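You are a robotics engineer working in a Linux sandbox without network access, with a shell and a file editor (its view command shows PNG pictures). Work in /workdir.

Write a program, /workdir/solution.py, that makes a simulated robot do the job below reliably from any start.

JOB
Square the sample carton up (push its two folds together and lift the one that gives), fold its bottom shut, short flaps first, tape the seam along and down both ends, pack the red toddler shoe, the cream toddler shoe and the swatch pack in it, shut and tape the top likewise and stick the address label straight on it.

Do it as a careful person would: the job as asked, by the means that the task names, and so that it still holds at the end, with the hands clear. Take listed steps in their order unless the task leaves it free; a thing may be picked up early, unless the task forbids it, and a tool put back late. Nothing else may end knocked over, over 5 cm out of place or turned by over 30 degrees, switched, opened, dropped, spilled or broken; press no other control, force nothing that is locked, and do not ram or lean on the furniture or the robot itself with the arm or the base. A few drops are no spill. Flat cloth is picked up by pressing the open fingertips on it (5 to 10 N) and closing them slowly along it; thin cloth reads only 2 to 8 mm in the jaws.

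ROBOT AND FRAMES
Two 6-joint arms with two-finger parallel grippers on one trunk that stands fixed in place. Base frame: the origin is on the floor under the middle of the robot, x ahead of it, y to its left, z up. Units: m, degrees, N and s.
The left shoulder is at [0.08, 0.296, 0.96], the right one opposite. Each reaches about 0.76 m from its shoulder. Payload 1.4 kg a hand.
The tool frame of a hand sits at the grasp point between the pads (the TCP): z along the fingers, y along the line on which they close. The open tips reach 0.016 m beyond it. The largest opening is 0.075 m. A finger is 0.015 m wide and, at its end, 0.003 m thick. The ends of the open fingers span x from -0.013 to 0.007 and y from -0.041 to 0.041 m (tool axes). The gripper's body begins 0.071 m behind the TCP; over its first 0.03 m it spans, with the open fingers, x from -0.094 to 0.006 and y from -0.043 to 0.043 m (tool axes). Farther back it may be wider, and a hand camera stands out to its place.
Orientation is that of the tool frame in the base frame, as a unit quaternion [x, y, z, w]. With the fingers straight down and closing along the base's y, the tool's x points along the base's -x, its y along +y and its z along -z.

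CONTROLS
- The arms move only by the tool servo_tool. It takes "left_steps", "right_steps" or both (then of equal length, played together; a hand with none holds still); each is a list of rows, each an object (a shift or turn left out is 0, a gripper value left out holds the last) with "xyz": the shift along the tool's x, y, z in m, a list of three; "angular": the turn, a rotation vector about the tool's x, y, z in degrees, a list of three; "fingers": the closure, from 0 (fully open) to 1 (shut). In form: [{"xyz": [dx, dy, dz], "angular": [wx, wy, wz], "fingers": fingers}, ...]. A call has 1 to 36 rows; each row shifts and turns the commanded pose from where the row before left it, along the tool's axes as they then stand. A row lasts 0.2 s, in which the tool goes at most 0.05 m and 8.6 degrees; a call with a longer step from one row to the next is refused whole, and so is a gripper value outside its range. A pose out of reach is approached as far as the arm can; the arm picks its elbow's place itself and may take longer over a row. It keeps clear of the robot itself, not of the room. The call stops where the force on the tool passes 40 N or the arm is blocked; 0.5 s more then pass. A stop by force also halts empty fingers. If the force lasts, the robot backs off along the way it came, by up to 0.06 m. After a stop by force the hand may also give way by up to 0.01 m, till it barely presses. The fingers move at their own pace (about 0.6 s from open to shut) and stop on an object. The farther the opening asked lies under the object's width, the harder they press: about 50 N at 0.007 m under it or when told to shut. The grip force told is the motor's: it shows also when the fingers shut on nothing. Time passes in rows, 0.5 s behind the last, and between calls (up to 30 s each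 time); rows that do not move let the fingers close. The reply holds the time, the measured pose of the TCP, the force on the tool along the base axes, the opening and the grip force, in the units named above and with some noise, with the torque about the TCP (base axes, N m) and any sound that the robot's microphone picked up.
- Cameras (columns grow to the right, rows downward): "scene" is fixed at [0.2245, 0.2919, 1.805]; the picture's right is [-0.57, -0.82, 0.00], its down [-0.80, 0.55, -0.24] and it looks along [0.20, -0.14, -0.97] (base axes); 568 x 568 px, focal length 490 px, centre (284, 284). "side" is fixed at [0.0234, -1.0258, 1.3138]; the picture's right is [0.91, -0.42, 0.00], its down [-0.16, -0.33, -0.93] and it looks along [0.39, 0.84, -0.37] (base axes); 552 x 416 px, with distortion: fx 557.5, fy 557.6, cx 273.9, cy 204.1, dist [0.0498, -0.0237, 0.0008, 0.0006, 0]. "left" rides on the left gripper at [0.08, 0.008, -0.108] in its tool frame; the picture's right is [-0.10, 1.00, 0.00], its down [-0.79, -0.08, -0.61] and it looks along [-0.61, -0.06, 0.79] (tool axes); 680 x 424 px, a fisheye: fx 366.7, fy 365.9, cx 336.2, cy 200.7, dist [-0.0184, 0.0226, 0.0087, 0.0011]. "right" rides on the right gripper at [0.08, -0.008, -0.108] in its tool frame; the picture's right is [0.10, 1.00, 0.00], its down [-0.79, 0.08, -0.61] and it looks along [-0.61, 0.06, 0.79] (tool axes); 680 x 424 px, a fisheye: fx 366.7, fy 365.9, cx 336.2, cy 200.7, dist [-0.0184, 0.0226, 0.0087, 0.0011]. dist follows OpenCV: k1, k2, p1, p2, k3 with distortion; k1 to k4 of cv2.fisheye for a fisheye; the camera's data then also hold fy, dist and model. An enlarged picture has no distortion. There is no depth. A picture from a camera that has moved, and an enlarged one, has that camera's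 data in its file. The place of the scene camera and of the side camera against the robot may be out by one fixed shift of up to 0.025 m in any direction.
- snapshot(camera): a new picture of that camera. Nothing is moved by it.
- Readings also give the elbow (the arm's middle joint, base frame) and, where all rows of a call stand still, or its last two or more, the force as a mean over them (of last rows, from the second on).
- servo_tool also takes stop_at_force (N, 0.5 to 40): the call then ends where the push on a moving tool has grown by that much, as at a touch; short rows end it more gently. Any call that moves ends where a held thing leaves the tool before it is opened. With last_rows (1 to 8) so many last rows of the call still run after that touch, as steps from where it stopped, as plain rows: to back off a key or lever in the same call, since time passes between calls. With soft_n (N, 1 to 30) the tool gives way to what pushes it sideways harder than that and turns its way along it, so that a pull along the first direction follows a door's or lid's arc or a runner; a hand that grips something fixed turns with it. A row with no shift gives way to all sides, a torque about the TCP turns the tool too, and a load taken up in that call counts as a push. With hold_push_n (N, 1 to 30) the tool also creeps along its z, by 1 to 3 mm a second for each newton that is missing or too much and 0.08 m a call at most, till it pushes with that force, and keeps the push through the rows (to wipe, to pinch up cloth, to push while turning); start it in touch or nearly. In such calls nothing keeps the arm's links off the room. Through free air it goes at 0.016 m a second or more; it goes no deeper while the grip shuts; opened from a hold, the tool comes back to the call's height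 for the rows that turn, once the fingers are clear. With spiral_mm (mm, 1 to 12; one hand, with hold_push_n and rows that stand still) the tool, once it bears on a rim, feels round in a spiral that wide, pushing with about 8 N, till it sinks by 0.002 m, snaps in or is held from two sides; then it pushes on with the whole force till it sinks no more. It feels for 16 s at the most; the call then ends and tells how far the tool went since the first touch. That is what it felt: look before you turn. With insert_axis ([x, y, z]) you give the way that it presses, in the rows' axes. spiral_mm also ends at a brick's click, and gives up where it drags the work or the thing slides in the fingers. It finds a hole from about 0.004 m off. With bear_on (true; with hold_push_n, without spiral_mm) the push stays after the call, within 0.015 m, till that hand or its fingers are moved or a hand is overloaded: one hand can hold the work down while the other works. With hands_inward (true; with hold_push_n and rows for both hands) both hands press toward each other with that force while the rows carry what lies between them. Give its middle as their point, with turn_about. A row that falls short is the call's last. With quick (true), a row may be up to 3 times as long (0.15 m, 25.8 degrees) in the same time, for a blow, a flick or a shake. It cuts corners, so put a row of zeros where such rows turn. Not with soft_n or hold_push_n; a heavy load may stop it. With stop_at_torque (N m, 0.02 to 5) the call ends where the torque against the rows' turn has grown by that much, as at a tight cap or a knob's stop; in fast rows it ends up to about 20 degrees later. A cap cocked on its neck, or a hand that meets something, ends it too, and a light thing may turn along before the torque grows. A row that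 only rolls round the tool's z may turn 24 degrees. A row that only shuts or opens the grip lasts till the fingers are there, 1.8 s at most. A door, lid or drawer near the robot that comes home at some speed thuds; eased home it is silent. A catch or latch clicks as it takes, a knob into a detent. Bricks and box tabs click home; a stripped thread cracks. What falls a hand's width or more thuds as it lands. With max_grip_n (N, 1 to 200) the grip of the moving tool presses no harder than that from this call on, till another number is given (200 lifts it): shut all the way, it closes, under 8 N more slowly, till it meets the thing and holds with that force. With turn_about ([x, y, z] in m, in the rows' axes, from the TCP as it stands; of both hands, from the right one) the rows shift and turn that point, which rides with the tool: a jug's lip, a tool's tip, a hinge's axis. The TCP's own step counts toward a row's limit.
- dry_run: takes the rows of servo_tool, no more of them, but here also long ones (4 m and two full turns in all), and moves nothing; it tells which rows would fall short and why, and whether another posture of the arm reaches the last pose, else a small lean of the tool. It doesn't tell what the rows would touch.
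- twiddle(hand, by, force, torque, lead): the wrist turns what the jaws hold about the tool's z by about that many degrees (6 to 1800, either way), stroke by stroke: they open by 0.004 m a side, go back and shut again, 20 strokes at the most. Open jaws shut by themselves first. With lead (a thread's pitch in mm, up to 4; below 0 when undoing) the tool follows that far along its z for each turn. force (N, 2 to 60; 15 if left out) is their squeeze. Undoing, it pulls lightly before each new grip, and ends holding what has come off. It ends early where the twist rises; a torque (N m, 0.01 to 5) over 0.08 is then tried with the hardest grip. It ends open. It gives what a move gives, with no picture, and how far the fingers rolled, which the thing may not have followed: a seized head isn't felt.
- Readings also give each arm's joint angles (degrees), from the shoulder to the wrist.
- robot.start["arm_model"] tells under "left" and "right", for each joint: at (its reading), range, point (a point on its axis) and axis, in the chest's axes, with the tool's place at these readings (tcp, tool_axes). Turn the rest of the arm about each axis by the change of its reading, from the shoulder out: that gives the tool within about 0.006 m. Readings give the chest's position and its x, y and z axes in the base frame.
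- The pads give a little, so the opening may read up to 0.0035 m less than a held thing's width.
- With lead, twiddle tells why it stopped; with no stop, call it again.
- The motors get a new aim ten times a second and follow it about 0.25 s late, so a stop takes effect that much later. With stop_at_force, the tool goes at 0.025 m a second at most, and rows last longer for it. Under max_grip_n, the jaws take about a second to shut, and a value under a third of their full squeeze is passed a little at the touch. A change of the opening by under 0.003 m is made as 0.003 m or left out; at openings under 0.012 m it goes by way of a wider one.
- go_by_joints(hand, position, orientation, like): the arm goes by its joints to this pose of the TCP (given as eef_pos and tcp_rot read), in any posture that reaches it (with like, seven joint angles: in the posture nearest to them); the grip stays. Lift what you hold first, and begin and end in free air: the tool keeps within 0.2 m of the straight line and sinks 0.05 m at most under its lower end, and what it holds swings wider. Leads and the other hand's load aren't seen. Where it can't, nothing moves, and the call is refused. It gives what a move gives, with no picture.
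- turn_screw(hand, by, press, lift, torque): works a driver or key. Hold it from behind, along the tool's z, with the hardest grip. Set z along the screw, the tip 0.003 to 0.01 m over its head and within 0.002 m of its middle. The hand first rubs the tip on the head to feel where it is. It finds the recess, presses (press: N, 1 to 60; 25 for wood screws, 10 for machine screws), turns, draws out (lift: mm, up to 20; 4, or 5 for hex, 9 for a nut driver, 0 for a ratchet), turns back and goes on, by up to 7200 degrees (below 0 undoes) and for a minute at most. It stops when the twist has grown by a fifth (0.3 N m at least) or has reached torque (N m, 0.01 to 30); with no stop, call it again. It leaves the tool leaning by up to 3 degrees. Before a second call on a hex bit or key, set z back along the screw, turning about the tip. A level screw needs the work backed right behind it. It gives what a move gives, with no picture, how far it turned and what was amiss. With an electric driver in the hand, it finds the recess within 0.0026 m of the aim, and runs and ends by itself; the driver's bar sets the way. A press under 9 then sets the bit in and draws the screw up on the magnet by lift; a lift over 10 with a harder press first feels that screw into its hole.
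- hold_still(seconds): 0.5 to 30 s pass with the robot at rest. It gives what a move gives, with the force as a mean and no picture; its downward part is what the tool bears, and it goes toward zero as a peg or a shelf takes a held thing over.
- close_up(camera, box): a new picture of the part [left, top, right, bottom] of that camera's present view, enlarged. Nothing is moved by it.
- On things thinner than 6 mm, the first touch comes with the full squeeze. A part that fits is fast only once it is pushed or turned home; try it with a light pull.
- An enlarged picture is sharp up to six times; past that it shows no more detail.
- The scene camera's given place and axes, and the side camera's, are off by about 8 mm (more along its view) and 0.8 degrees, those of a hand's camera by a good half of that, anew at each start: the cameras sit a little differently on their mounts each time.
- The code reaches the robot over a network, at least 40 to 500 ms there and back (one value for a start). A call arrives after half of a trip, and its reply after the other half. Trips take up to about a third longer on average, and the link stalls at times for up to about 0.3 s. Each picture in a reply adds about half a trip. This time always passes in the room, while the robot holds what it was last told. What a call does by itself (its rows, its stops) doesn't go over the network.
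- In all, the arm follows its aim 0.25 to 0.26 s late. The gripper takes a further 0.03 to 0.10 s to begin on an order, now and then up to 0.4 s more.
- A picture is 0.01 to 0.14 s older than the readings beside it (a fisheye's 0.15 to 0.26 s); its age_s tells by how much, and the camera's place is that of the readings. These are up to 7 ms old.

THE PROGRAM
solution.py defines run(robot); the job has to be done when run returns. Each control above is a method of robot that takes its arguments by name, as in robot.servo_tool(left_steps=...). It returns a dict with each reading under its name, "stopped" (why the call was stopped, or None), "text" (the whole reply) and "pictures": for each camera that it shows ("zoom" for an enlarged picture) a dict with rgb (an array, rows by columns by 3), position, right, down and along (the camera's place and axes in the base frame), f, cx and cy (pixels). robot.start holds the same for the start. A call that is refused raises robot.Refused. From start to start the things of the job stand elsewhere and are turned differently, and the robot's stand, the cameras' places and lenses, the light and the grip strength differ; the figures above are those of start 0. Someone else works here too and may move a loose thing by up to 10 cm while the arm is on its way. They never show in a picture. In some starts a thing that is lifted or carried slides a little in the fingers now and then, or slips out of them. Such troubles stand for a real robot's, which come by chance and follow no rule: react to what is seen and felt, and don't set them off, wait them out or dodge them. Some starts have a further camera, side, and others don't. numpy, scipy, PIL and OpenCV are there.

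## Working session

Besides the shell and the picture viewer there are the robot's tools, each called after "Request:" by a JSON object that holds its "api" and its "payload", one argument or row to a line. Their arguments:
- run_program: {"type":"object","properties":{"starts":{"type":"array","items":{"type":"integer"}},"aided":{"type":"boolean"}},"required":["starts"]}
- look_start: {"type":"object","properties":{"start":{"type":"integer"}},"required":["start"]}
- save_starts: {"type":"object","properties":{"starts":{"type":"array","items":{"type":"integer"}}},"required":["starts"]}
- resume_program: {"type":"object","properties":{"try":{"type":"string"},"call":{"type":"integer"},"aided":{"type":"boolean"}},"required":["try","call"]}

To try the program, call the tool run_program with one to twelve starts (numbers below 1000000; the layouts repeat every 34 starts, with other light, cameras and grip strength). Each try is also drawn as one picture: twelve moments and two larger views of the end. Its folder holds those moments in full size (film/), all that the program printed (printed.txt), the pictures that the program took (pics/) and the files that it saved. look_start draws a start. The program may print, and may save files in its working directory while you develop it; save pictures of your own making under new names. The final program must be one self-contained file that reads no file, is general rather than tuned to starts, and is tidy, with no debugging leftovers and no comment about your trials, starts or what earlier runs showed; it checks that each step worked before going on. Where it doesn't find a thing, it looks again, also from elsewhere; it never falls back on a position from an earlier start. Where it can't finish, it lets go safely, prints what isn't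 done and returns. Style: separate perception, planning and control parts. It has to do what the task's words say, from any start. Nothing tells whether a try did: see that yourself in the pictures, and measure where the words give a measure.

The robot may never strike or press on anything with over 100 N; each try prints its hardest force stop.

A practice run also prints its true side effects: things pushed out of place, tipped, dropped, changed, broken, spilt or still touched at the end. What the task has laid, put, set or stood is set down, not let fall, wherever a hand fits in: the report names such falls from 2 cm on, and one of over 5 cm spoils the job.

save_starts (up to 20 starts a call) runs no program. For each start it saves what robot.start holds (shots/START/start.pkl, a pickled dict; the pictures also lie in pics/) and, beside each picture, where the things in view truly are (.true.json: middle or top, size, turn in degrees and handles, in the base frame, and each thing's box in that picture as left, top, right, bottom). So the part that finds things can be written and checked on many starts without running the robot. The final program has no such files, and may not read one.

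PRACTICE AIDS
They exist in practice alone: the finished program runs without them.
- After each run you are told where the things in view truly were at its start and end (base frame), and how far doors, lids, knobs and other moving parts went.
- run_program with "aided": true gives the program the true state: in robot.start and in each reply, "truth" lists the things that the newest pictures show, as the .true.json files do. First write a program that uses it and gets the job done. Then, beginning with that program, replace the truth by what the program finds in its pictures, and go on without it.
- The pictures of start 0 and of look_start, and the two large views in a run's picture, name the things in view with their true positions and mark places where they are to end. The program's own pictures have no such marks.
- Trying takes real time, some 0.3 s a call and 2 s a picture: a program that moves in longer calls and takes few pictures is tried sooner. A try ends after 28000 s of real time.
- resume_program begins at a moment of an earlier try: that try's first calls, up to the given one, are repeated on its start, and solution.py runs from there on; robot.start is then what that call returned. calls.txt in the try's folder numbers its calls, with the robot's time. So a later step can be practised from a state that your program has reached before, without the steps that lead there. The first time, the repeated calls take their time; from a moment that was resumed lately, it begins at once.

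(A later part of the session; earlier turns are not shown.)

```bash
cd /workdir && cat src/e_*.py
```

```text
# ======================================================================================================
# JOB
# ======================================================================================================

FINDERS = {'gun': find_gun, 'label': find_label_on_feeder, 'red shoe': find_red_shoe, 'cream shoe': find_cream_shoe,
           'swatch pack': find_swatch}
SIGHTS = ((25, 30, 0), (0, 12, 0), (-5, 5, 45), (25, 10, 90), (5, 30, 90))
TRIES = 6
FLAP_BEGUN, FLAP_DOWN = 28, 40
SWAYS = (0, 0.007, -0.007, 0.012, -0.012)


class GivenUp(Trouble):
    """A step has failed in all of its tries."""


def retried(step):
    """A step that is begun anew after a mishap."""
    def tries(job, *arguments):
        for mishaps in itertools.count():
            job.mishaps = mishaps
            try:
                return step(job, *arguments)
            except GivenUp:
                raise
            except Trouble as trouble:
                if mishaps == TRIES - 1:
                    raise GivenUp(trouble) from trouble
                print(f'Trying again: {trouble}.')
            job.let_go()
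            if job.carton:
                job.see_carton(job.carton, *job.hoped)

    return tries


def feasible(stroke, limit=2):
    if stroke.strain > limit:
        raise Trouble('the arms have no room for it')
    return stroke


def carry(phases, names, old, new):
    """Makes phases follow work that has gone from one place to another."""
    for name in names:
        phases[name] = {hand: [aim.carried(old, new) for aim in path] for hand, path in phases[name].items()}


class Missed(Trouble):
    """The fingers have shut on something of the wrong width."""


class Stubbed(Trouble):
    """A finger has come down on the thing that it was to pass."""


@dataclass
class Held:
    """A thing in a hand, with the phases that take it from its place and balls round it."""
    name: str
    hand: str
    phases: dict
    balls: np.ndarray


@dataclass
class Trim:
    """What a way is shifted by after it has gone amiss: to either side in turn, farther on, and higher up."""
    sways: int = 0
    farther: float = 0.0
    higher: float = 0.0

    @property
    def aside(self):
        return SWAYS[self.sways % len(SWAYS)]


class Job:
    def __init__(self, robot):
        self.arms, self.eyes = Arms(robot), Eyes(robot)
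        self.bench = Bench((0, 1), {})
        self.carton = self.station = self.held = self.gun_home = None
        self.hoped, self.mishaps = [], 0
        self.flaps_free = self.strip_laid = self.gun_taken = False
        self.roller_trim, self.grasp_trim, self.label_bite = Trim(), Trim(), 0.011

    def steps(self):
        return [('find the things', self.survey),
                ('square the carton up', self.square),
                ('stand it bottom up', self.stand_up),
                ('fold the short bottom flaps', partial(self.fold_short_flaps, 152)),
                ('fold the long bottom flaps', self.fold_long_flaps),
                ('tape the bottom', self.tape),
                ('lay the carton down', partial(self.tip, True)),
                ('stand it on its bottom', partial(self.tip, False)),
                ('pack the swatch pack', partial(self.pack, 'swatch pack', (0.081, 0))),
                ('turn the free end to the right', self.turn_round),
                ('pack the red shoe', partial(self.pack, 'red shoe', (0.041, 0.034))),
                ('pack the cream shoe', partial(self.pack, 'cream shoe', (0.041, -0.031))),
                ('fold the short top flaps', partial(self.fold_short_flaps, 110)),
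                ('fold the long top flaps', self.fold_long_flaps),
                ('tape the top', self.tape),
                ('stick the label on', self.stick_label),
                ('press the label down', self.press_label)]

    # --- Getting about ---

    def load(self, hand):
        return self.held.balls if self.held and self.held.hand == hand else NO_BALLS

    def balls(self, *hands):
        arms = self.arms
        return np.vstack([arm_balls(hand, arms.true_joints(hand), arms.opening(hand), self.load(hand)) for hand in hands or SIDE])

    def travel(self, goals):
        """Takes hands to their goals round all that stands in the way: together if they can, else one by one."""
        arms = self.arms
        carried = [self.held.name] if self.held and self.held.name != 'label' else []
        boxes = self.bench.boxes(*carried) + (self.carton.boxes() if self.carton else [UNSEEN_THINGS])

        def route(hand, other):
            goal = goals[hand]
            return find_route(hand, arms.true_joints(hand), inverse(hand, goal.tcp, goal.axes)[0].clip(JOINT_LOW, JOINT_HIGH),
                              max(goal.opening, arms.opening(hand)), self.load(hand), boxes, other)

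        def swept(hand, way):
            return arm_balls(hand, way, FULL_OPENING, self.load(hand))

        def aims(hand, way):
            """The fingers stay as they are until they are well away."""
            early = replace(goals[hand], opening=arms.aim[hand].opening)
            return [aim_of(hand, joints, early if index < len(way) / 2 else goals[hand]) for index, joints in enumerate(way)] + [goals[hand]]

        def follow(ways):
            every = 3 if max(np.abs(np.diff(way, axis=0)).max() for way in ways.values()) < 2.5 else 1
            arms.move({hand: aims(hand, way[every:-1:every]) for hand, way in ways.items()}, step=0.025 if self.held else 0.04, swing=8)

        if len(goals) == 2:
            ways = {hand: route(hand, NO_BALLS)[0] for hand in goals}
            first, second = (swept(*item) for item in ways.items())
            gaps = gap_between(first, second)
            out_of_step = np.r_[gap_between(first[3:], second[:-3]), gap_between(first[:-3], second[3:])]
            if min(*gaps, *out_of_step) > min(0.03, gaps[0] - 0.003, gaps[-1] - 0.003):
                return follow(ways)
        for hand in sorted(goals, key=lambda hand: -SIDE[hand] * (goals[hand].tcp - arms.pose(hand)[0])[1]):
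            follow({hand: route(hand, self.balls(of_hand(hand, 'right', 'left')))[0]})

    def stand_aside(self, *hands, swing=55):
        self.travel({hand: aside(hand, swing) for hand in hands or SIDE})

    def come(self, paths):
        self.travel({hand: path[0] for hand, path in paths.items()})
        if any(path[1:] for path in paths.values()):
            self.arms.move({hand: path[1:] or path for hand, path in paths.items()}, step=0.018)
        self.arms.settle(*paths)
        if any(np.linalg.norm(self.arms.lag(hand)) > 0.025 for hand in paths):
            raise Blocked('a hand does not get to its place')

    def ready(self, plan):
        """The stroke of a plan; the carton is first shifted if the arms have too little room for it where it stands."""
        stroke = plan(self.carton, self.bench)
        for _ in range(2):
            better = stroke if stroke.sound else best_place(plan, self.carton, self.bench)
            if better.strain > stroke.strain - 0.15:
                break
            self.shift(better.place)
            stroke = plan(self.carton, self.bench)
        return feasible(stroke)

    def draw_back(self):
        """Both hands stop pushing and leave the work the way their fingers came."""
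        def way_out(hand):
            aim, empty = self.arms.where(hand), not self.held or self.held.hand != hand
            if empty:
                aim = replace(aim, weight=0.0, opening=min(self.arms.opening(hand) + 0.008, FULL_OPENING))
            if isinstance(self.carton, Carton) and self.carton.upper == OPEN and self.carton.hollow().distance(aim.tcp) < -0.015:
                return [aim, aim.shifted(UP * (self.carton.rim + FLAP + 0.05 - aim.tcp[2]))]
            way = [aim.shifted(UP * up - aim.axes[:, 2] * back * empty) for up, back in ((0.004, 0.05), (0.04, 0.06))]
            return [aim] + [clear for clear in way if inverse(hand, clear.tcp, clear.axes)[1] > 0]

        with suppress(Blocked):
            self.arms.work({hand: way_out(hand) for hand in SIDE})

    def let_go(self):
        """Frees the hands after a mishap; what they still hold goes back to its place."""
        for _ in range(3):
            if self.held and not self.holds(self.held.name, self.held.hand):
                self.held = None
            self.draw_back()
            with suppress(Blocked):
                if self.held:
                    self.put_back()
                return self.stand_aside()
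        raise Trouble('the hands do not get free')

    # --- Looking ---

    def look(self, centre, radius):
        return self.eyes.zoom(centre, radius, self.balls())

    def hand_view(self, hand):
        return self.eyes.hand_view(hand, self.arms.pose(hand), self.arms.read_pose(hand))

    def see_carton(self, *states):
        """Finds the carton in one of these states, the first being the one expected."""
        self.carton = states[0]
        for swing, radius, least in ((None, 0.25, 0.86), (45, 0.28, 0.8), (85, 0.42, 0.62)):
            if swing:
                self.stand_aside(swing=swing)
            look = self.look(at_height(self.carton.centre, TABLE + 0.08), radius + 0.04 * isinstance(self.carton, FlatCarton))
            found = find_carton(look, *states, least=least)
            if found:
                fallen = isinstance(found, Carton) and found.lying and found.shear < -82
                self.carton, self.hoped = found.flattened() if fallen else found, []
                return
        raise Trouble('the carton is not as it should be')

    def long_flap_angles(self):
        for swing in (None, 60, 95):
            if swing:
                self.stand_aside(swing=swing)
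            look = self.look(self.carton.middle, 0.25)
            angles = [flap_angle(look, self.carton, way * self.carton.across) for way in (-1, 1)]
            if None not in angles:
                return angles
        raise Trouble('the flaps are not to be seen')

    def search(self, known):
        """Looks for a thing: where it was, then all over the table with the arms out of the way, then from the hands."""
        if known:
            yield self.look(known.centre, 0.2)
        for swing in (95, 60):
            self.stand_aside(swing=swing)
            if known:
                yield self.look(known.centre, 0.25)
            yield from (self.look(np.array([x, y, TABLE]), 0.3) for y in (0.42, 0.15, -0.12, -0.4) for x in (0.44, 0.68))
        spots = [np.array([x, y, TABLE]) for y in (0.42, 0.17, -0.4) for x in (0.33, 0.46, 0.6)]
        for spot in [known.centre] + spots if known else spots:
            stroke = plan_peek(spot, self.bench, self.carton.boxes())
            if stroke.strain < 1:
                (hand,) = stroke.phases['come']
                self.come(stroke.phases['come'])
                yield self.eyes.from_above(self.hand_view(hand))

    def see_thing(self, name, looks=()):
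        for look in itertools.chain(looks, self.search(self.bench.things.get(name))):
            found = FINDERS[name](look)
            if found:
                self.bench.things[name] = found
                return found
        raise Trouble(f'the {name} is nowhere to be seen')

    @retried
    def calibrate(self):
        arms, eyes = self.arms, self.eyes
        for swing in (70, 100):
            self.stand_aside(swing=swing)
            flat = find_flat_carton(eyes.overview(self.balls())) or find_flat_carton(self.look(np.array([0.45, -0.1, TABLE]), 0.4))
            if flat:
                break
        else:
            raise Trouble('the carton is nowhere to be seen')
        hand_looks = {hand: [] for hand in SIDE}
        for angles in SIGHTS:
            stroke = plan_sight(flat, self.bench, *angles)
            with suppress(Blocked):
                if stroke.strain < 1.5:
                    self.come(stroke.phases['come'])
                    for hand in SIDE:
                        hand_looks[hand].append((eyes.as_read(hand), arms.joints(hand)))
        if len(hand_looks['left']) < 3:
            raise Trouble('the hands do not get a sight of the carton')
        self.stand_aside(swing=95)
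        scene_look = self.look(flat.centre, 0.29)
        still = find_carton(scene_look, flat)
        if not still or np.linalg.norm(still.centre - flat.centre) > 0.012:
            raise Trouble('the carton has moved')
        calibration = Calibration(still, scene_look, hand_looks)
        if calibration.solve() < 0.55:
            raise Trouble('the cameras disagree about the carton')
        arms.correct(calibration.arm_error)
        eyes.scene_error, eyes.mount_error = calibration.scene_error, calibration.mount_error
        self.carton = calibration.flat

    def survey(self):
        self.calibrate()
        self.bench.edge = find_table_edge(self.eyes.overview(self.balls()))
        looks = [self.look(np.array([0.46, y, TABLE]), 0.28) for y in (0.32, -0.38)]
        for name in FINDERS:
            self.see_thing(name, looks)
        self.gun_home = self.bench.things['gun']

    # --- Taking things ---

    def holds(self, name, hand):
        least, most = self.bench.things[name].GRIPPED
        return least < self.arms.opening(hand) < most

    def grasp(self, name, phases, widest=FULL_OPENING):
        arms, (hand,) = self.arms, phases['grasp']
        self.come(phases['reach'])
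        arms.move(phases['grasp'], step=0.01)
        if np.linalg.norm(arms.lag(hand)) > 0.014:
            raise Stubbed(f'the fingers do not get round the {name}')
        arms.settle(hand)
        self.pinch(name, phases, widest)

    def pinch(self, name, phases, widest=FULL_OPENING):
        arms, (hand,) = self.arms, phases['grasp']
        arms.grip(hand, 0, self.bench.things[name].SQUEEZE)
        arms.wait(0.5)
        if not self.holds(name, hand) or arms.opening(hand) > widest:
            self.release(phases)
            raise Missed(f'the fingers missed the {name}')

    def lift(self, held, paths, step=0.012):
        self.held = held
        self.arms.work(paths, step)
        if not self.holds(held.name, held.hand):
            raise Trouble(f'the {held.name} slipped out')

    def open_hand(self, hand, opening):
        self.arms.relieve(hand)
        self.arms.grip(hand, opening)
        self.held = None

    def release(self, phases):
        """Opens the fingers and takes the hand back the way that it came for a thing."""
        (hand,) = phases['grasp']
        way = (phases['reach'][hand] + phases['grasp'][hand])[::-1]
        self.open_hand(hand, way[0].opening)
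        self.arms.move({hand: way[1:]}, step=0.02)

    def put_back(self):
        hand, phases = self.held.hand, self.held.phases
        self.come({hand: phases['lift'][hand][::-1]})
        self.arms.work({hand: [replace(phases['grasp'][hand][-1], opening=0)]}, 0.006)
        self.release(phases)

    # --- Moving the carton ---

    def handle(self, stroke):
        """Plays a stroke that needs no feeling, and looks at what came of it."""
< truncated lines 345-472 >
...e in ('erect', 'bear', 'yield', 'overbend'):
            work(phases[name], 0.02 if name == 'yield' else 0.012)
        arms.wait(14)
        work(phases['ease'])
        arms.move(phases['go'])
        self.see_carton(*self.hoped, self.carton)
        if isinstance(self.carton, FlatCarton) or abs(self.carton.shear) > 15:
            raise Trouble('the carton is not square')

    def push_flaps(self, name, paths):
        (self.come if name.startswith('come') else self.arms.work)(paths)
        if any(np.linalg.norm(self.arms.lag(hand)) > (0.015 if name in ('come', 'hold') else 0.028) for hand in paths):
            raise Trouble('a flap does not go down')

    def hope_for_flaps(self, short, near, far):
        """After a mishap, either long flap may or may not have been folded."""
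        outcomes = itertools.product(*({old, new} for old, new in zip(self.carton.upper[1:], (near, far))))
        self.hoped = [replace(self.carton, upper=(short, *long)) for long in outcomes]

    def fold(self, stroke):
        """Folds flaps and keeps them down for a while, so that they spring back less."""
        arms = self.arms
        *work, (_, ease), (_, go) = stroke.phases.items()
        self.hope_for_flaps(*stroke.result.upper)
        for phase in work:
            self.push_flaps(*phase)
        arms.wait(14)
        arms.work(ease)
        arms.move(go, step=0.02)
        self.see_carton(stroke.result)

    @retried
    def fold_short_flaps(self, bend):
        """Both at once; after a mishap, one at a time."""
        backings = SIDE if self.mishaps else [None]
        if self.carton.upper == self.carton.lower == OPEN:
            self.handle(plan_bend(self.carton, self.bench))
        for backing in backings:
            self.fold(self.ready(partial(plan_short_flaps, bend=bend, backing=backing)))

    def straddle(self):
        """Folds one long flap after the other. The first draws the carton along, so it is looked at again in between."""
        stroke = self.ready(plan_straddle)
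        phases = stroke.phases
        self.hope_for_flaps(*SPRUNG)
        for name in ('come', 'hold', 'work', 'leave'):
            self.push_flaps(name, phases.pop(name))
        drawn = replace(self.carton.moved(*-0.014 * self.carton.across[:2]), upper=(90, 0, 57))
        self.stand_aside('right', swing=30)
        self.carton = find_carton(self.look(drawn.middle, 0.25), drawn, least=0.8, most_hidden=0.45) or drawn
        carry(phases, set(phases) - {'yield'}, stroke.place, self.carton)
        self.fold(Stroke(phases, result=replace(self.carton, upper=SPRUNG)))

    @retried
    def fold_long_flaps(self):
        """Till both stay so far down that a hand from above will shut them."""
        short, *long = self.carton.upper
        if self.mishaps or any(long):
            long = self.long_flap_angles()
            self.see_carton(replace(self.carton, upper=(short, *long)))
        if min(long) > FLAP_DOWN:
            return
        if max(long) > FLAP_BEGUN:
            self.fold(self.ready(plan_second_flap))
        elif short < 85 or self.mishaps:
            self.straddle()
        else:
            self.fold(self.ready(plan_long_flaps))
        if min(self.long_flap_angles()) <= FLAP_DOWN:
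            raise Trouble('a long flap stands up again')

    # --- Taping ---

    def tape(self):
        """Two strips that overlap in the middle of the seam, each running down one end."""
        self.flaps_free = True
        self.tape_left_half()
        self.tidy_gun()
        self.turn_round()
        self.tape_left_half()
        self.tidy_gun()

    def tidy_gun(self):
        """Fetches a gun that has slipped on its way back. If that fails, the work can go on until the gun is needed again."""
        try:
            if self.gun_taken:
                self.gun_at_hand()
        except GivenUp as trouble:
            print(f'The tape gun is not back in its place: {trouble}.')
            self.let_go()

    @retried
    def gun_at_hand(self):
        """Finds the gun. Where someone else has put it is its new home; one that has fallen is first brought back."""
        for _ in range(6):
            self.stand_aside('left', swing=95 if self.gun_taken else 55)
            gun = self.see_thing('gun')
            if not gun.cant and not self.gun_taken or gun.is_like(self.gun_home):
                break
            for name, known in self.bench.things.items():
                self.bench.things[name] = FINDERS[name](self.look(known.centre, 0.25)) or known
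            stroke = self.ready(partial(plan_fetch_gun, home=self.gun_home))
            if stroke.result.is_like(gun):
                break
            self.fetch_gun(stroke)
        else:
            raise Trouble('the gun does not lie right')
        self.gun_taken = False
        if np.linalg.norm((gun.centre - self.gun_home.centre)[:2]) > 0.028:
            self.gun_home = gun

    def fetch_gun(self, stroke):
        """The fingers go down as far as they can, for the gun may have fallen on something."""
        arms, phases = self.arms, stroke.phases
        self.come(phases['reach'])
        arms.work(phases['grasp'], 0.008)
        arms.relieve('left')
        self.gun_taken = True
        self.pinch('gun', phases)
        self.lift(Held('gun', 'left', phases, stroke.load), phases['lift'])
        self.travel({'left': phases['over']['left'][0]})
        arms.work(phases['lay'], 0.008)
        opened, *away = phases['go']['left']
        self.open_hand('left', opened.opening)
        self.bench.things['gun'] = stroke.result
        arms.work({'left': away})

    @retried
    def tape_left_half(self):
        trim = self.roller_trim
        if not self.strip_laid:
            if self.mishaps and self.flaps_free and any(self.long_flap_angles()):
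                self.fold_long_flaps()
            self.gun_at_hand()
            self.use_gun()
        laid, self.strip_laid = self.strip_laid, False
        end, *seam = taped(self.look(self.carton.middle, 0.2), self.carton, self.carton.top)[:6]
        if not end or not all(seam):
            trim.farther = min(trim.farther + 0.005 * (not end), 0.012)
            trim.sways += not all(seam) or trim.farther > 0.007
            raise Trouble('the tape does not cover the seam')
        self.carton = replace(self.carton, upper=SHUT, shear=0.0)
        if not laid:
            raise Trouble('the tape does not run down the end')

    def use_gun(self):
        """The right hand holds the flaps shut while the left takes the gun, lays a strip and puts the gun back."""
        arms = self.arms
        stroke = self.ready(plan_tape)
        phases, (tilt, make_phases) = stroke.phases, stroke.result
        self.come(phases['come'])
        arms.work(phases['hold'], 0.006)
        if arms.lag('right')[2] < -0.014:
            raise Trouble('the flaps do not shut')
        self.hoped, self.carton = [self.carton], replace(self.carton, upper=SHUT, shear=0.0)
        self.grasp('gun', phases, widest=0.028)
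        self.bench.things['gun'], self.gun_taken = self.gun_home, True
        self.lift(Held('gun', 'left', gun_phases(self.gun_home, tilt), stroke.load), phases['lift'])
        trim = self.roller_trim
        for _ in range(0 if self.strip_laid else 3):
            self.come(make_phases(tilt)['over'])
            middle, axes = Hold.at(Gun.GRIP, tilt).pose(*arms.pose('left'))
            droop, slide = find_held_gun(self.look(middle + axes @ Gun.ROLL, 0.11), middle, axes)
            tilt += droop
            rips = self.lay_strip(make_phases(tilt), self.carton.across * trim.aside - slide)
            if rips is None:
                trim.higher -= 0.009
            elif rips < 2:
                trim.sways += 1
            elif rips == 2:
                trim.higher += 0.006
            else:
                self.strip_laid = True
                break
        self.put_back()
        self.gun_taken = False
        arms.work(phases['release'], 0.008)
        self.see_carton(self.carton, *self.hoped)

    def lay_strip(self, phases, offset):
        """Runs the roller along the seam and down the end.

        Tells how often tape was heard to unroll on the way down, or None if the roller met the end too high and ran back over it.
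        """
        arms, trim, out, across = self.arms, self.roller_trim, -self.carton.along, self.carton.across
        lead, rise, heard = 0.0, 0.0, ''

        def roll(paths, shift=ZERO, most_lag=0.035):
            nonlocal lead, heard
            arms.work({**paths, 'left': [aim.shifted(offset + shift + across * lead + UP * rise) for aim in paths['left']]}, 0.006, 3)
            lead, heard = np.clip(0.4 * lead + 0.6 * arms.lag('left') @ across, -0.012, 0.012), heard + arms.heard
            if np.linalg.norm(arms.lag('left')) > most_lag:
                trim.farther -= 0.007
                raise Trouble('the roller has left the carton')

        def rips():
            return heard[heard.find('rip'):].split('snap')[0].count('rip')

        arms.move({'left': [phases['over']['left'][-1].shifted(offset)]}, step=0.006)
        roll(phases['press'])
        roll(phases['seam'])
        roll(phases['end'], out * (trim.farther + np.clip(arms.lag('left') @ out, -0.015, 0.015)))
        self.flaps_free &= heard.count('rip') < 2
        rise = trim.higher - arms.lag('left')[2].clip(-0.012, 0.012)
        roll(phases['round'])
        heard = ''
        roll(phases['lean'], most_lag=math.inf)
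        overrun, sunk = np.linalg.norm(arms.lag('left')) > 0.03, arms.lag('left')[2]
        if overrun:
            arms.work({'left': [arms.where('left')]})
            roll(phases['round'])
        else:
            if sunk > 0.001:
                roll({'left': phases['lean']['left'][-1:]}, UP * min(sunk + 0.003, 0.012))
            for aim in phases['leg']['left']:
                roll({'left': [aim]})
            if rips() == 2:
                roll({'left': phases['leg']['left'][-1:]}, -UP * 0.011)
        roll(phases['ease'])
        arms.work(phases['cut'], 0.015)
        arms.move(phases['go'], step=0.02)
        return None if overrun else rips()

    # --- Packing and labelling ---

    @retried
    def pack(self, name, spot):
        arms, trim, is_shoe = self.arms, self.grasp_trim, 'shoe' in name
        self.stand_aside(swing=95)
        if self.carton.hollow().distance(self.see_thing(name).centre) < 0:
            del self.bench.things[name]
            return
        stroke = self.ready(partial(plan_pack, name=name, spot=spot, heelward=trim.farther * is_shoe, sway=trim.aside))
        phases = stroke.phases
        self.stand_aside('right', swing=95)

        def near_end():
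            (middle, axes), (length, _, height) = stroke.result.pose(*arms.pose('left')), self.bench.things[name].SIZE
            return self.hand_view('left'), middle + axes @ (0.022 - length / 2, 0, -height / 2)

        try:
            self.grasp(name, phases)
        except Missed:
            trim.farther = min(trim.farther + 0.006, 0.012)
            raise
        except Stubbed:
            trim.sways += 1
            raise
        self.lift(Held(name, 'left', phases, stroke.load), phases['lift'])
        lifted = near_end() if is_shoe else None
        self.come(phases['over'])
        if lifted and is_background([lifted, near_end()]):
            raise Trouble(f'the {name} is held too near its end')
        for aim in phases['lower']['left']:
            arms.move({'left': [aim]}, step=0.012)
            if arms.lag('left')[2] < -0.015 and arms.point('left')[2] > TABLE + 0.065:
                raise Trouble(f'the {name} does not go in')
        arms.work(phases['set'], 0.004)
        if not self.holds(name, 'left'):
            raise Trouble(f'the {name} slipped out')
        arms.grip('left', phases['go']['left'][0].opening)
        self.held, self.grasp_trim = None, Trim()
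        del self.bench.things[name]
        arms.work(phases['go'], 0.015)
        self.see_carton(self.carton)

    def see_label(self):
        label, self.carton = find_label_on_carton(self.look(self.carton.middle, 0.2), self.carton)
        return label

    @retried
    def stick_label(self):
        arms = self.arms
        self.stand_aside(swing=95)
        if self.mishaps and self.see_label():
            return
        self.see_thing('label')
        stroke = self.ready(partial(plan_label, bite=self.label_bite))
        phases = stroke.phases
        self.stand_aside('left')
        try:
            self.grasp('label', phases)
        except Missed:
            self.label_bite -= 0.006
            raise
        self.lift(Held('label', 'right', phases, np.array([[0, 0, 0.06, 0.05]])), phases['lift'], 0.006)
        self.come(phases['over'])
        self.held.balls = NO_BALLS
        if find_label_on_feeder(self.look(self.bench.things['label'].centre, 0.22)):
            self.held, self.label_bite = None, self.label_bite + 0.005
            raise Trouble('the fingers missed the label')
        self.lay_label_straight(phases, stroke.result)
        arms.work(phases['touch'], 0.006)
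        carry(phases, ('near', 'pin', 'unpin'), stroke.place, self.carton)
        self.come(phases['near'])
        arms.work(phases['pin'], 0.006)
        arms.grip('right', 0.011)
        self.held = None
        arms.work(phases['go'], 0.006)
        arms.work(phases['unpin'])

    def lay_label_straight(self, phases, along):
        """The label twists in the fingers as it is peeled off, so it is laid loosely, looked at, and lifted again if it lies askew."""
        for last in [False] * 4 + [True]:
            self.arms.move(phases['lay'], step=0.008)
            seen, wanted = self.see_label(), label_on(self.carton, along)
            if last or not seen or abs(seen.heading - wanted.heading) < 2 and abs((seen.centre - wanted.centre) @ wanted.across) < 0.006:
                return
            self.arms.move({'right': phases['lay']['right'][::-1]}, step=0.008)
            carry(phases, ('lay', 'touch', 'go'), seen, wanted)

    @retried
    def press_label(self):
        self.stand_aside()
        label = self.see_label()
        if label:
            spot = (label.centre - self.carton.centre)[:2] @ self.carton.axes[:2, :2]
            self.handle(self.ready(partial(plan_press_label, spot=spot)))
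            self.stand_aside()
            label = self.see_label()
        if not label or abs(label.heading - self.carton.heading) > 8:
            raise GivenUp('the label does not sit straight on the carton')


def run(robot):
    job = Job(robot)
    steps = job.steps()
    for done, (_, step) in enumerate(steps):
        try:
            step()
        except (Trouble, robot.Refused) as trouble:
            with suppress(Trouble, robot.Refused):
                job.let_go()
            print(f'Stopped: {trouble}. Not done: {", ".join(name for name, _ in steps[done:])}.')
            return
    print('The carton is packed, taped and labelled.')
```

```bash
cd /workdir && sed -n 340,478p src/e_job.py
```

```text
    # --- Moving the carton ---

    def handle(self, stroke):
        """Plays a stroke that needs no feeling, and looks at what came of it."""
        come, *work, go = stroke.phases.values()
        self.come(come)
        self.hoped = [stroke.result]
        for paths in work:
            self.arms.work(paths)
        self.arms.move(go, step=0.02)
        self.see_carton(stroke.result, self.carton)

    def drag(self, stroke):
        """Slides the flat carton; the hands lead by as much as its friction holds them back."""
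        arms, lead = self.arms, {hand: ZERO for hand in SIDE}
        self.come(stroke.phases['come'])
        arms.work(stroke.phases['press'], 0.006)
        for aims in zip(*stroke.phases['pull'].values()):
            arms.work({hand: [aim.shifted(lead[hand])] for hand, aim in zip(SIDE, aims)})
            lead = {hand: at_height(lead[hand] + 0.7 * (aim.point - arms.point(hand)), 0).clip(-0.045, 0.045) for hand, aim in zip(SIDE, aims)}
        arms.work({hand: [arms.where(hand), arms.where(hand).shifted(UP * 0.08)] for hand in SIDE})
        self.carton = stroke.result
        self.stand_aside()
        self.see_carton(self.carton)

    @retried
    def shift(self, goal):
        """Brings the carton as close to the goal as the hands can."""
        def distance(carton):
            return math.hypot((goal.heading - carton.heading) / 7, np.linalg.norm((goal.centre - carton.centre)[:2]) / 0.016)

        flat = isinstance(goal, FlatCarton)
        for _ in range(7):
            if distance(self.carton) < 1:
                return
            stroke = (plan_drag if flat else plan_shift)(self.carton, self.bench, goal)
            if distance(stroke.result) > distance(self.carton) - 0.5:
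                return
            (self.drag if flat else self.handle)(stroke)

    def turn_round(self):
        heading = self.carton.heading + 180
        for liked in (self.carton.centre, self.station.centre, self.station.centre - AHEAD * 0.04):
            self.shift(replace(self.carton, centre=turning_spot(liked, self.bench), heading=heading))
            if abs(self.carton.heading - heading) < 60:
                self.carton = self.carton.moved(0, 0, -180)
                return
        raise Trouble('the carton does not turn round')

    @retried
    def stand_up(self):
        arms = self.arms
        beside_gun = np.array([0.4, self.bench.things['gun'].centre[1] - 0.25, TABLE])
        self.station = plan_tape(Carton(beside_gun, -85, SHUT), self.bench, movable=True).place
        if isinstance(self.carton, FlatCarton) or self.carton.lying:
            self.square()
            stroke = feasible(plan_stand(self.carton, self.bench, self.station), 3)
            phases, (hand,) = stroke.phases, stroke.phases['come']
            self.stand_aside(of_hand(hand, 'right', 'left'))
            self.hoped = [stroke.result, replace(self.carton, shear=-40)]
            self.come(phases['come'])
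            if arms.lag(hand)[2] < -0.008:
                raise Trouble('a finger rests on the flap')
            arms.move(phases['grasp'], step=0.01)
            arms.settle(hand)
            arms.work(phases['hook'], 0.008)
            arms.grip(hand, 0, 25)
            if arms.opening(hand) < 0.0015:
                arms.move({hand: (phases['come'][hand] + phases['grasp'][hand])[::-1]})
                raise Trouble('the fingers missed the flap')
            arms.work(phases['swing'])
            arms.grip(hand, 0.03)
            arms.work(phases['set'], 0.006)
            arms.move(phases['go'], step=0.015)
            self.see_carton(*self.hoped, self.carton)
        if isinstance(self.carton, FlatCarton) or self.carton.lying:
            raise Trouble('the carton did not stand up')

    @retried
    def tip(self, lying):
        if self.carton.lying != lying:
            self.handle(self.ready(partial(plan_tip, goal=self.station)))
        if self.carton.lying != lying:
            raise Trouble('the carton did not turn over')

    # --- Folding ---

    @retried
    def square(self):
        arms = self.arms
        flat = isinstance(self.carton, FlatCarton)
        if not flat and abs(self.carton.shear) < 15:
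            return
        stroke = self.ready(plan_square) if flat else feasible(plan_square(self.carton.flattened(), self.bench), 3)
        phases, along = stroke.phases, self.carton.along
        felt = {hand: ZERO for hand in SIDE}
        self.hoped = [stroke.result] + [replace(stroke.result, shear=shear) for shear in (-45, -65)]

        def work(paths, step=0.012, effort=1):
            arms.work({hand: [aim.shifted(felt[hand], push=aim.push * effort) for aim in path] for hand, path in paths.items()}, step)

        def closing():
            """How much the hands still lack of their way toward each other."""
            return (arms.lag('left') - arms.lag('right')) @ along

        if flat:
            self.come(phases['come'])
            work(phases['touch'], 0.005)
            if any(arms.lag(hand)[2] < -0.015 for hand in SIDE):
                raise Trouble('a fingertip does not get down beside its fold')
            work(phases['close'], 0.005)
            felt = {hand: -along * (arms.lag(hand) @ along) - UP * arms.lag(hand)[2].clip(-0.005, 0.005) for hand in SIDE}
            if abs((felt['left'] - felt['right']) @ along) > 0.022:
                raise Trouble('the fingertips missed the folds')
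            work(phases['lift'], 0.005)
            lifted = closing()
            if lifted < -0.04:
                raise Trouble('the fingertips lost the folds')
            work(phases['press'])
            work(phases['raise'])
            for effort in (1, 1.4, 1.9):
                work({hand: path[-1:] for hand, path in phases['raise'].items()}, effort=effort)
                if -0.045 < closing() < lifted + 0.0055 - 0.009 * (effort - 1):
                    break
            else:
                work({hand: [replace(path[-1], push=path[-1].push * share) for share in (1, 0)] for hand, path in phases['close'].items()})
                raise Trouble('the fold did not give')
            work(phases['open'], effort=effort)
            work(phases['regrip'])
        else:
            self.come({hand: [path[-1].shifted(UP * up) for up in (0.1, 0.003)] for hand, path in phases['regrip'].items()})
        for name in ('erect', 'bear', 'yield', 'overbend'):
            work(phases[name], 0.02 if name == 'yield' else 0.012)
        arms.wait(14)
        work(phases['ease'])
        arms.move(phases['go'])
        self.see_carton(*self.hoped, self.carton)
        if isinstance(self.carton, FlatCarton) or abs(self.carton.shear) > 15:
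```

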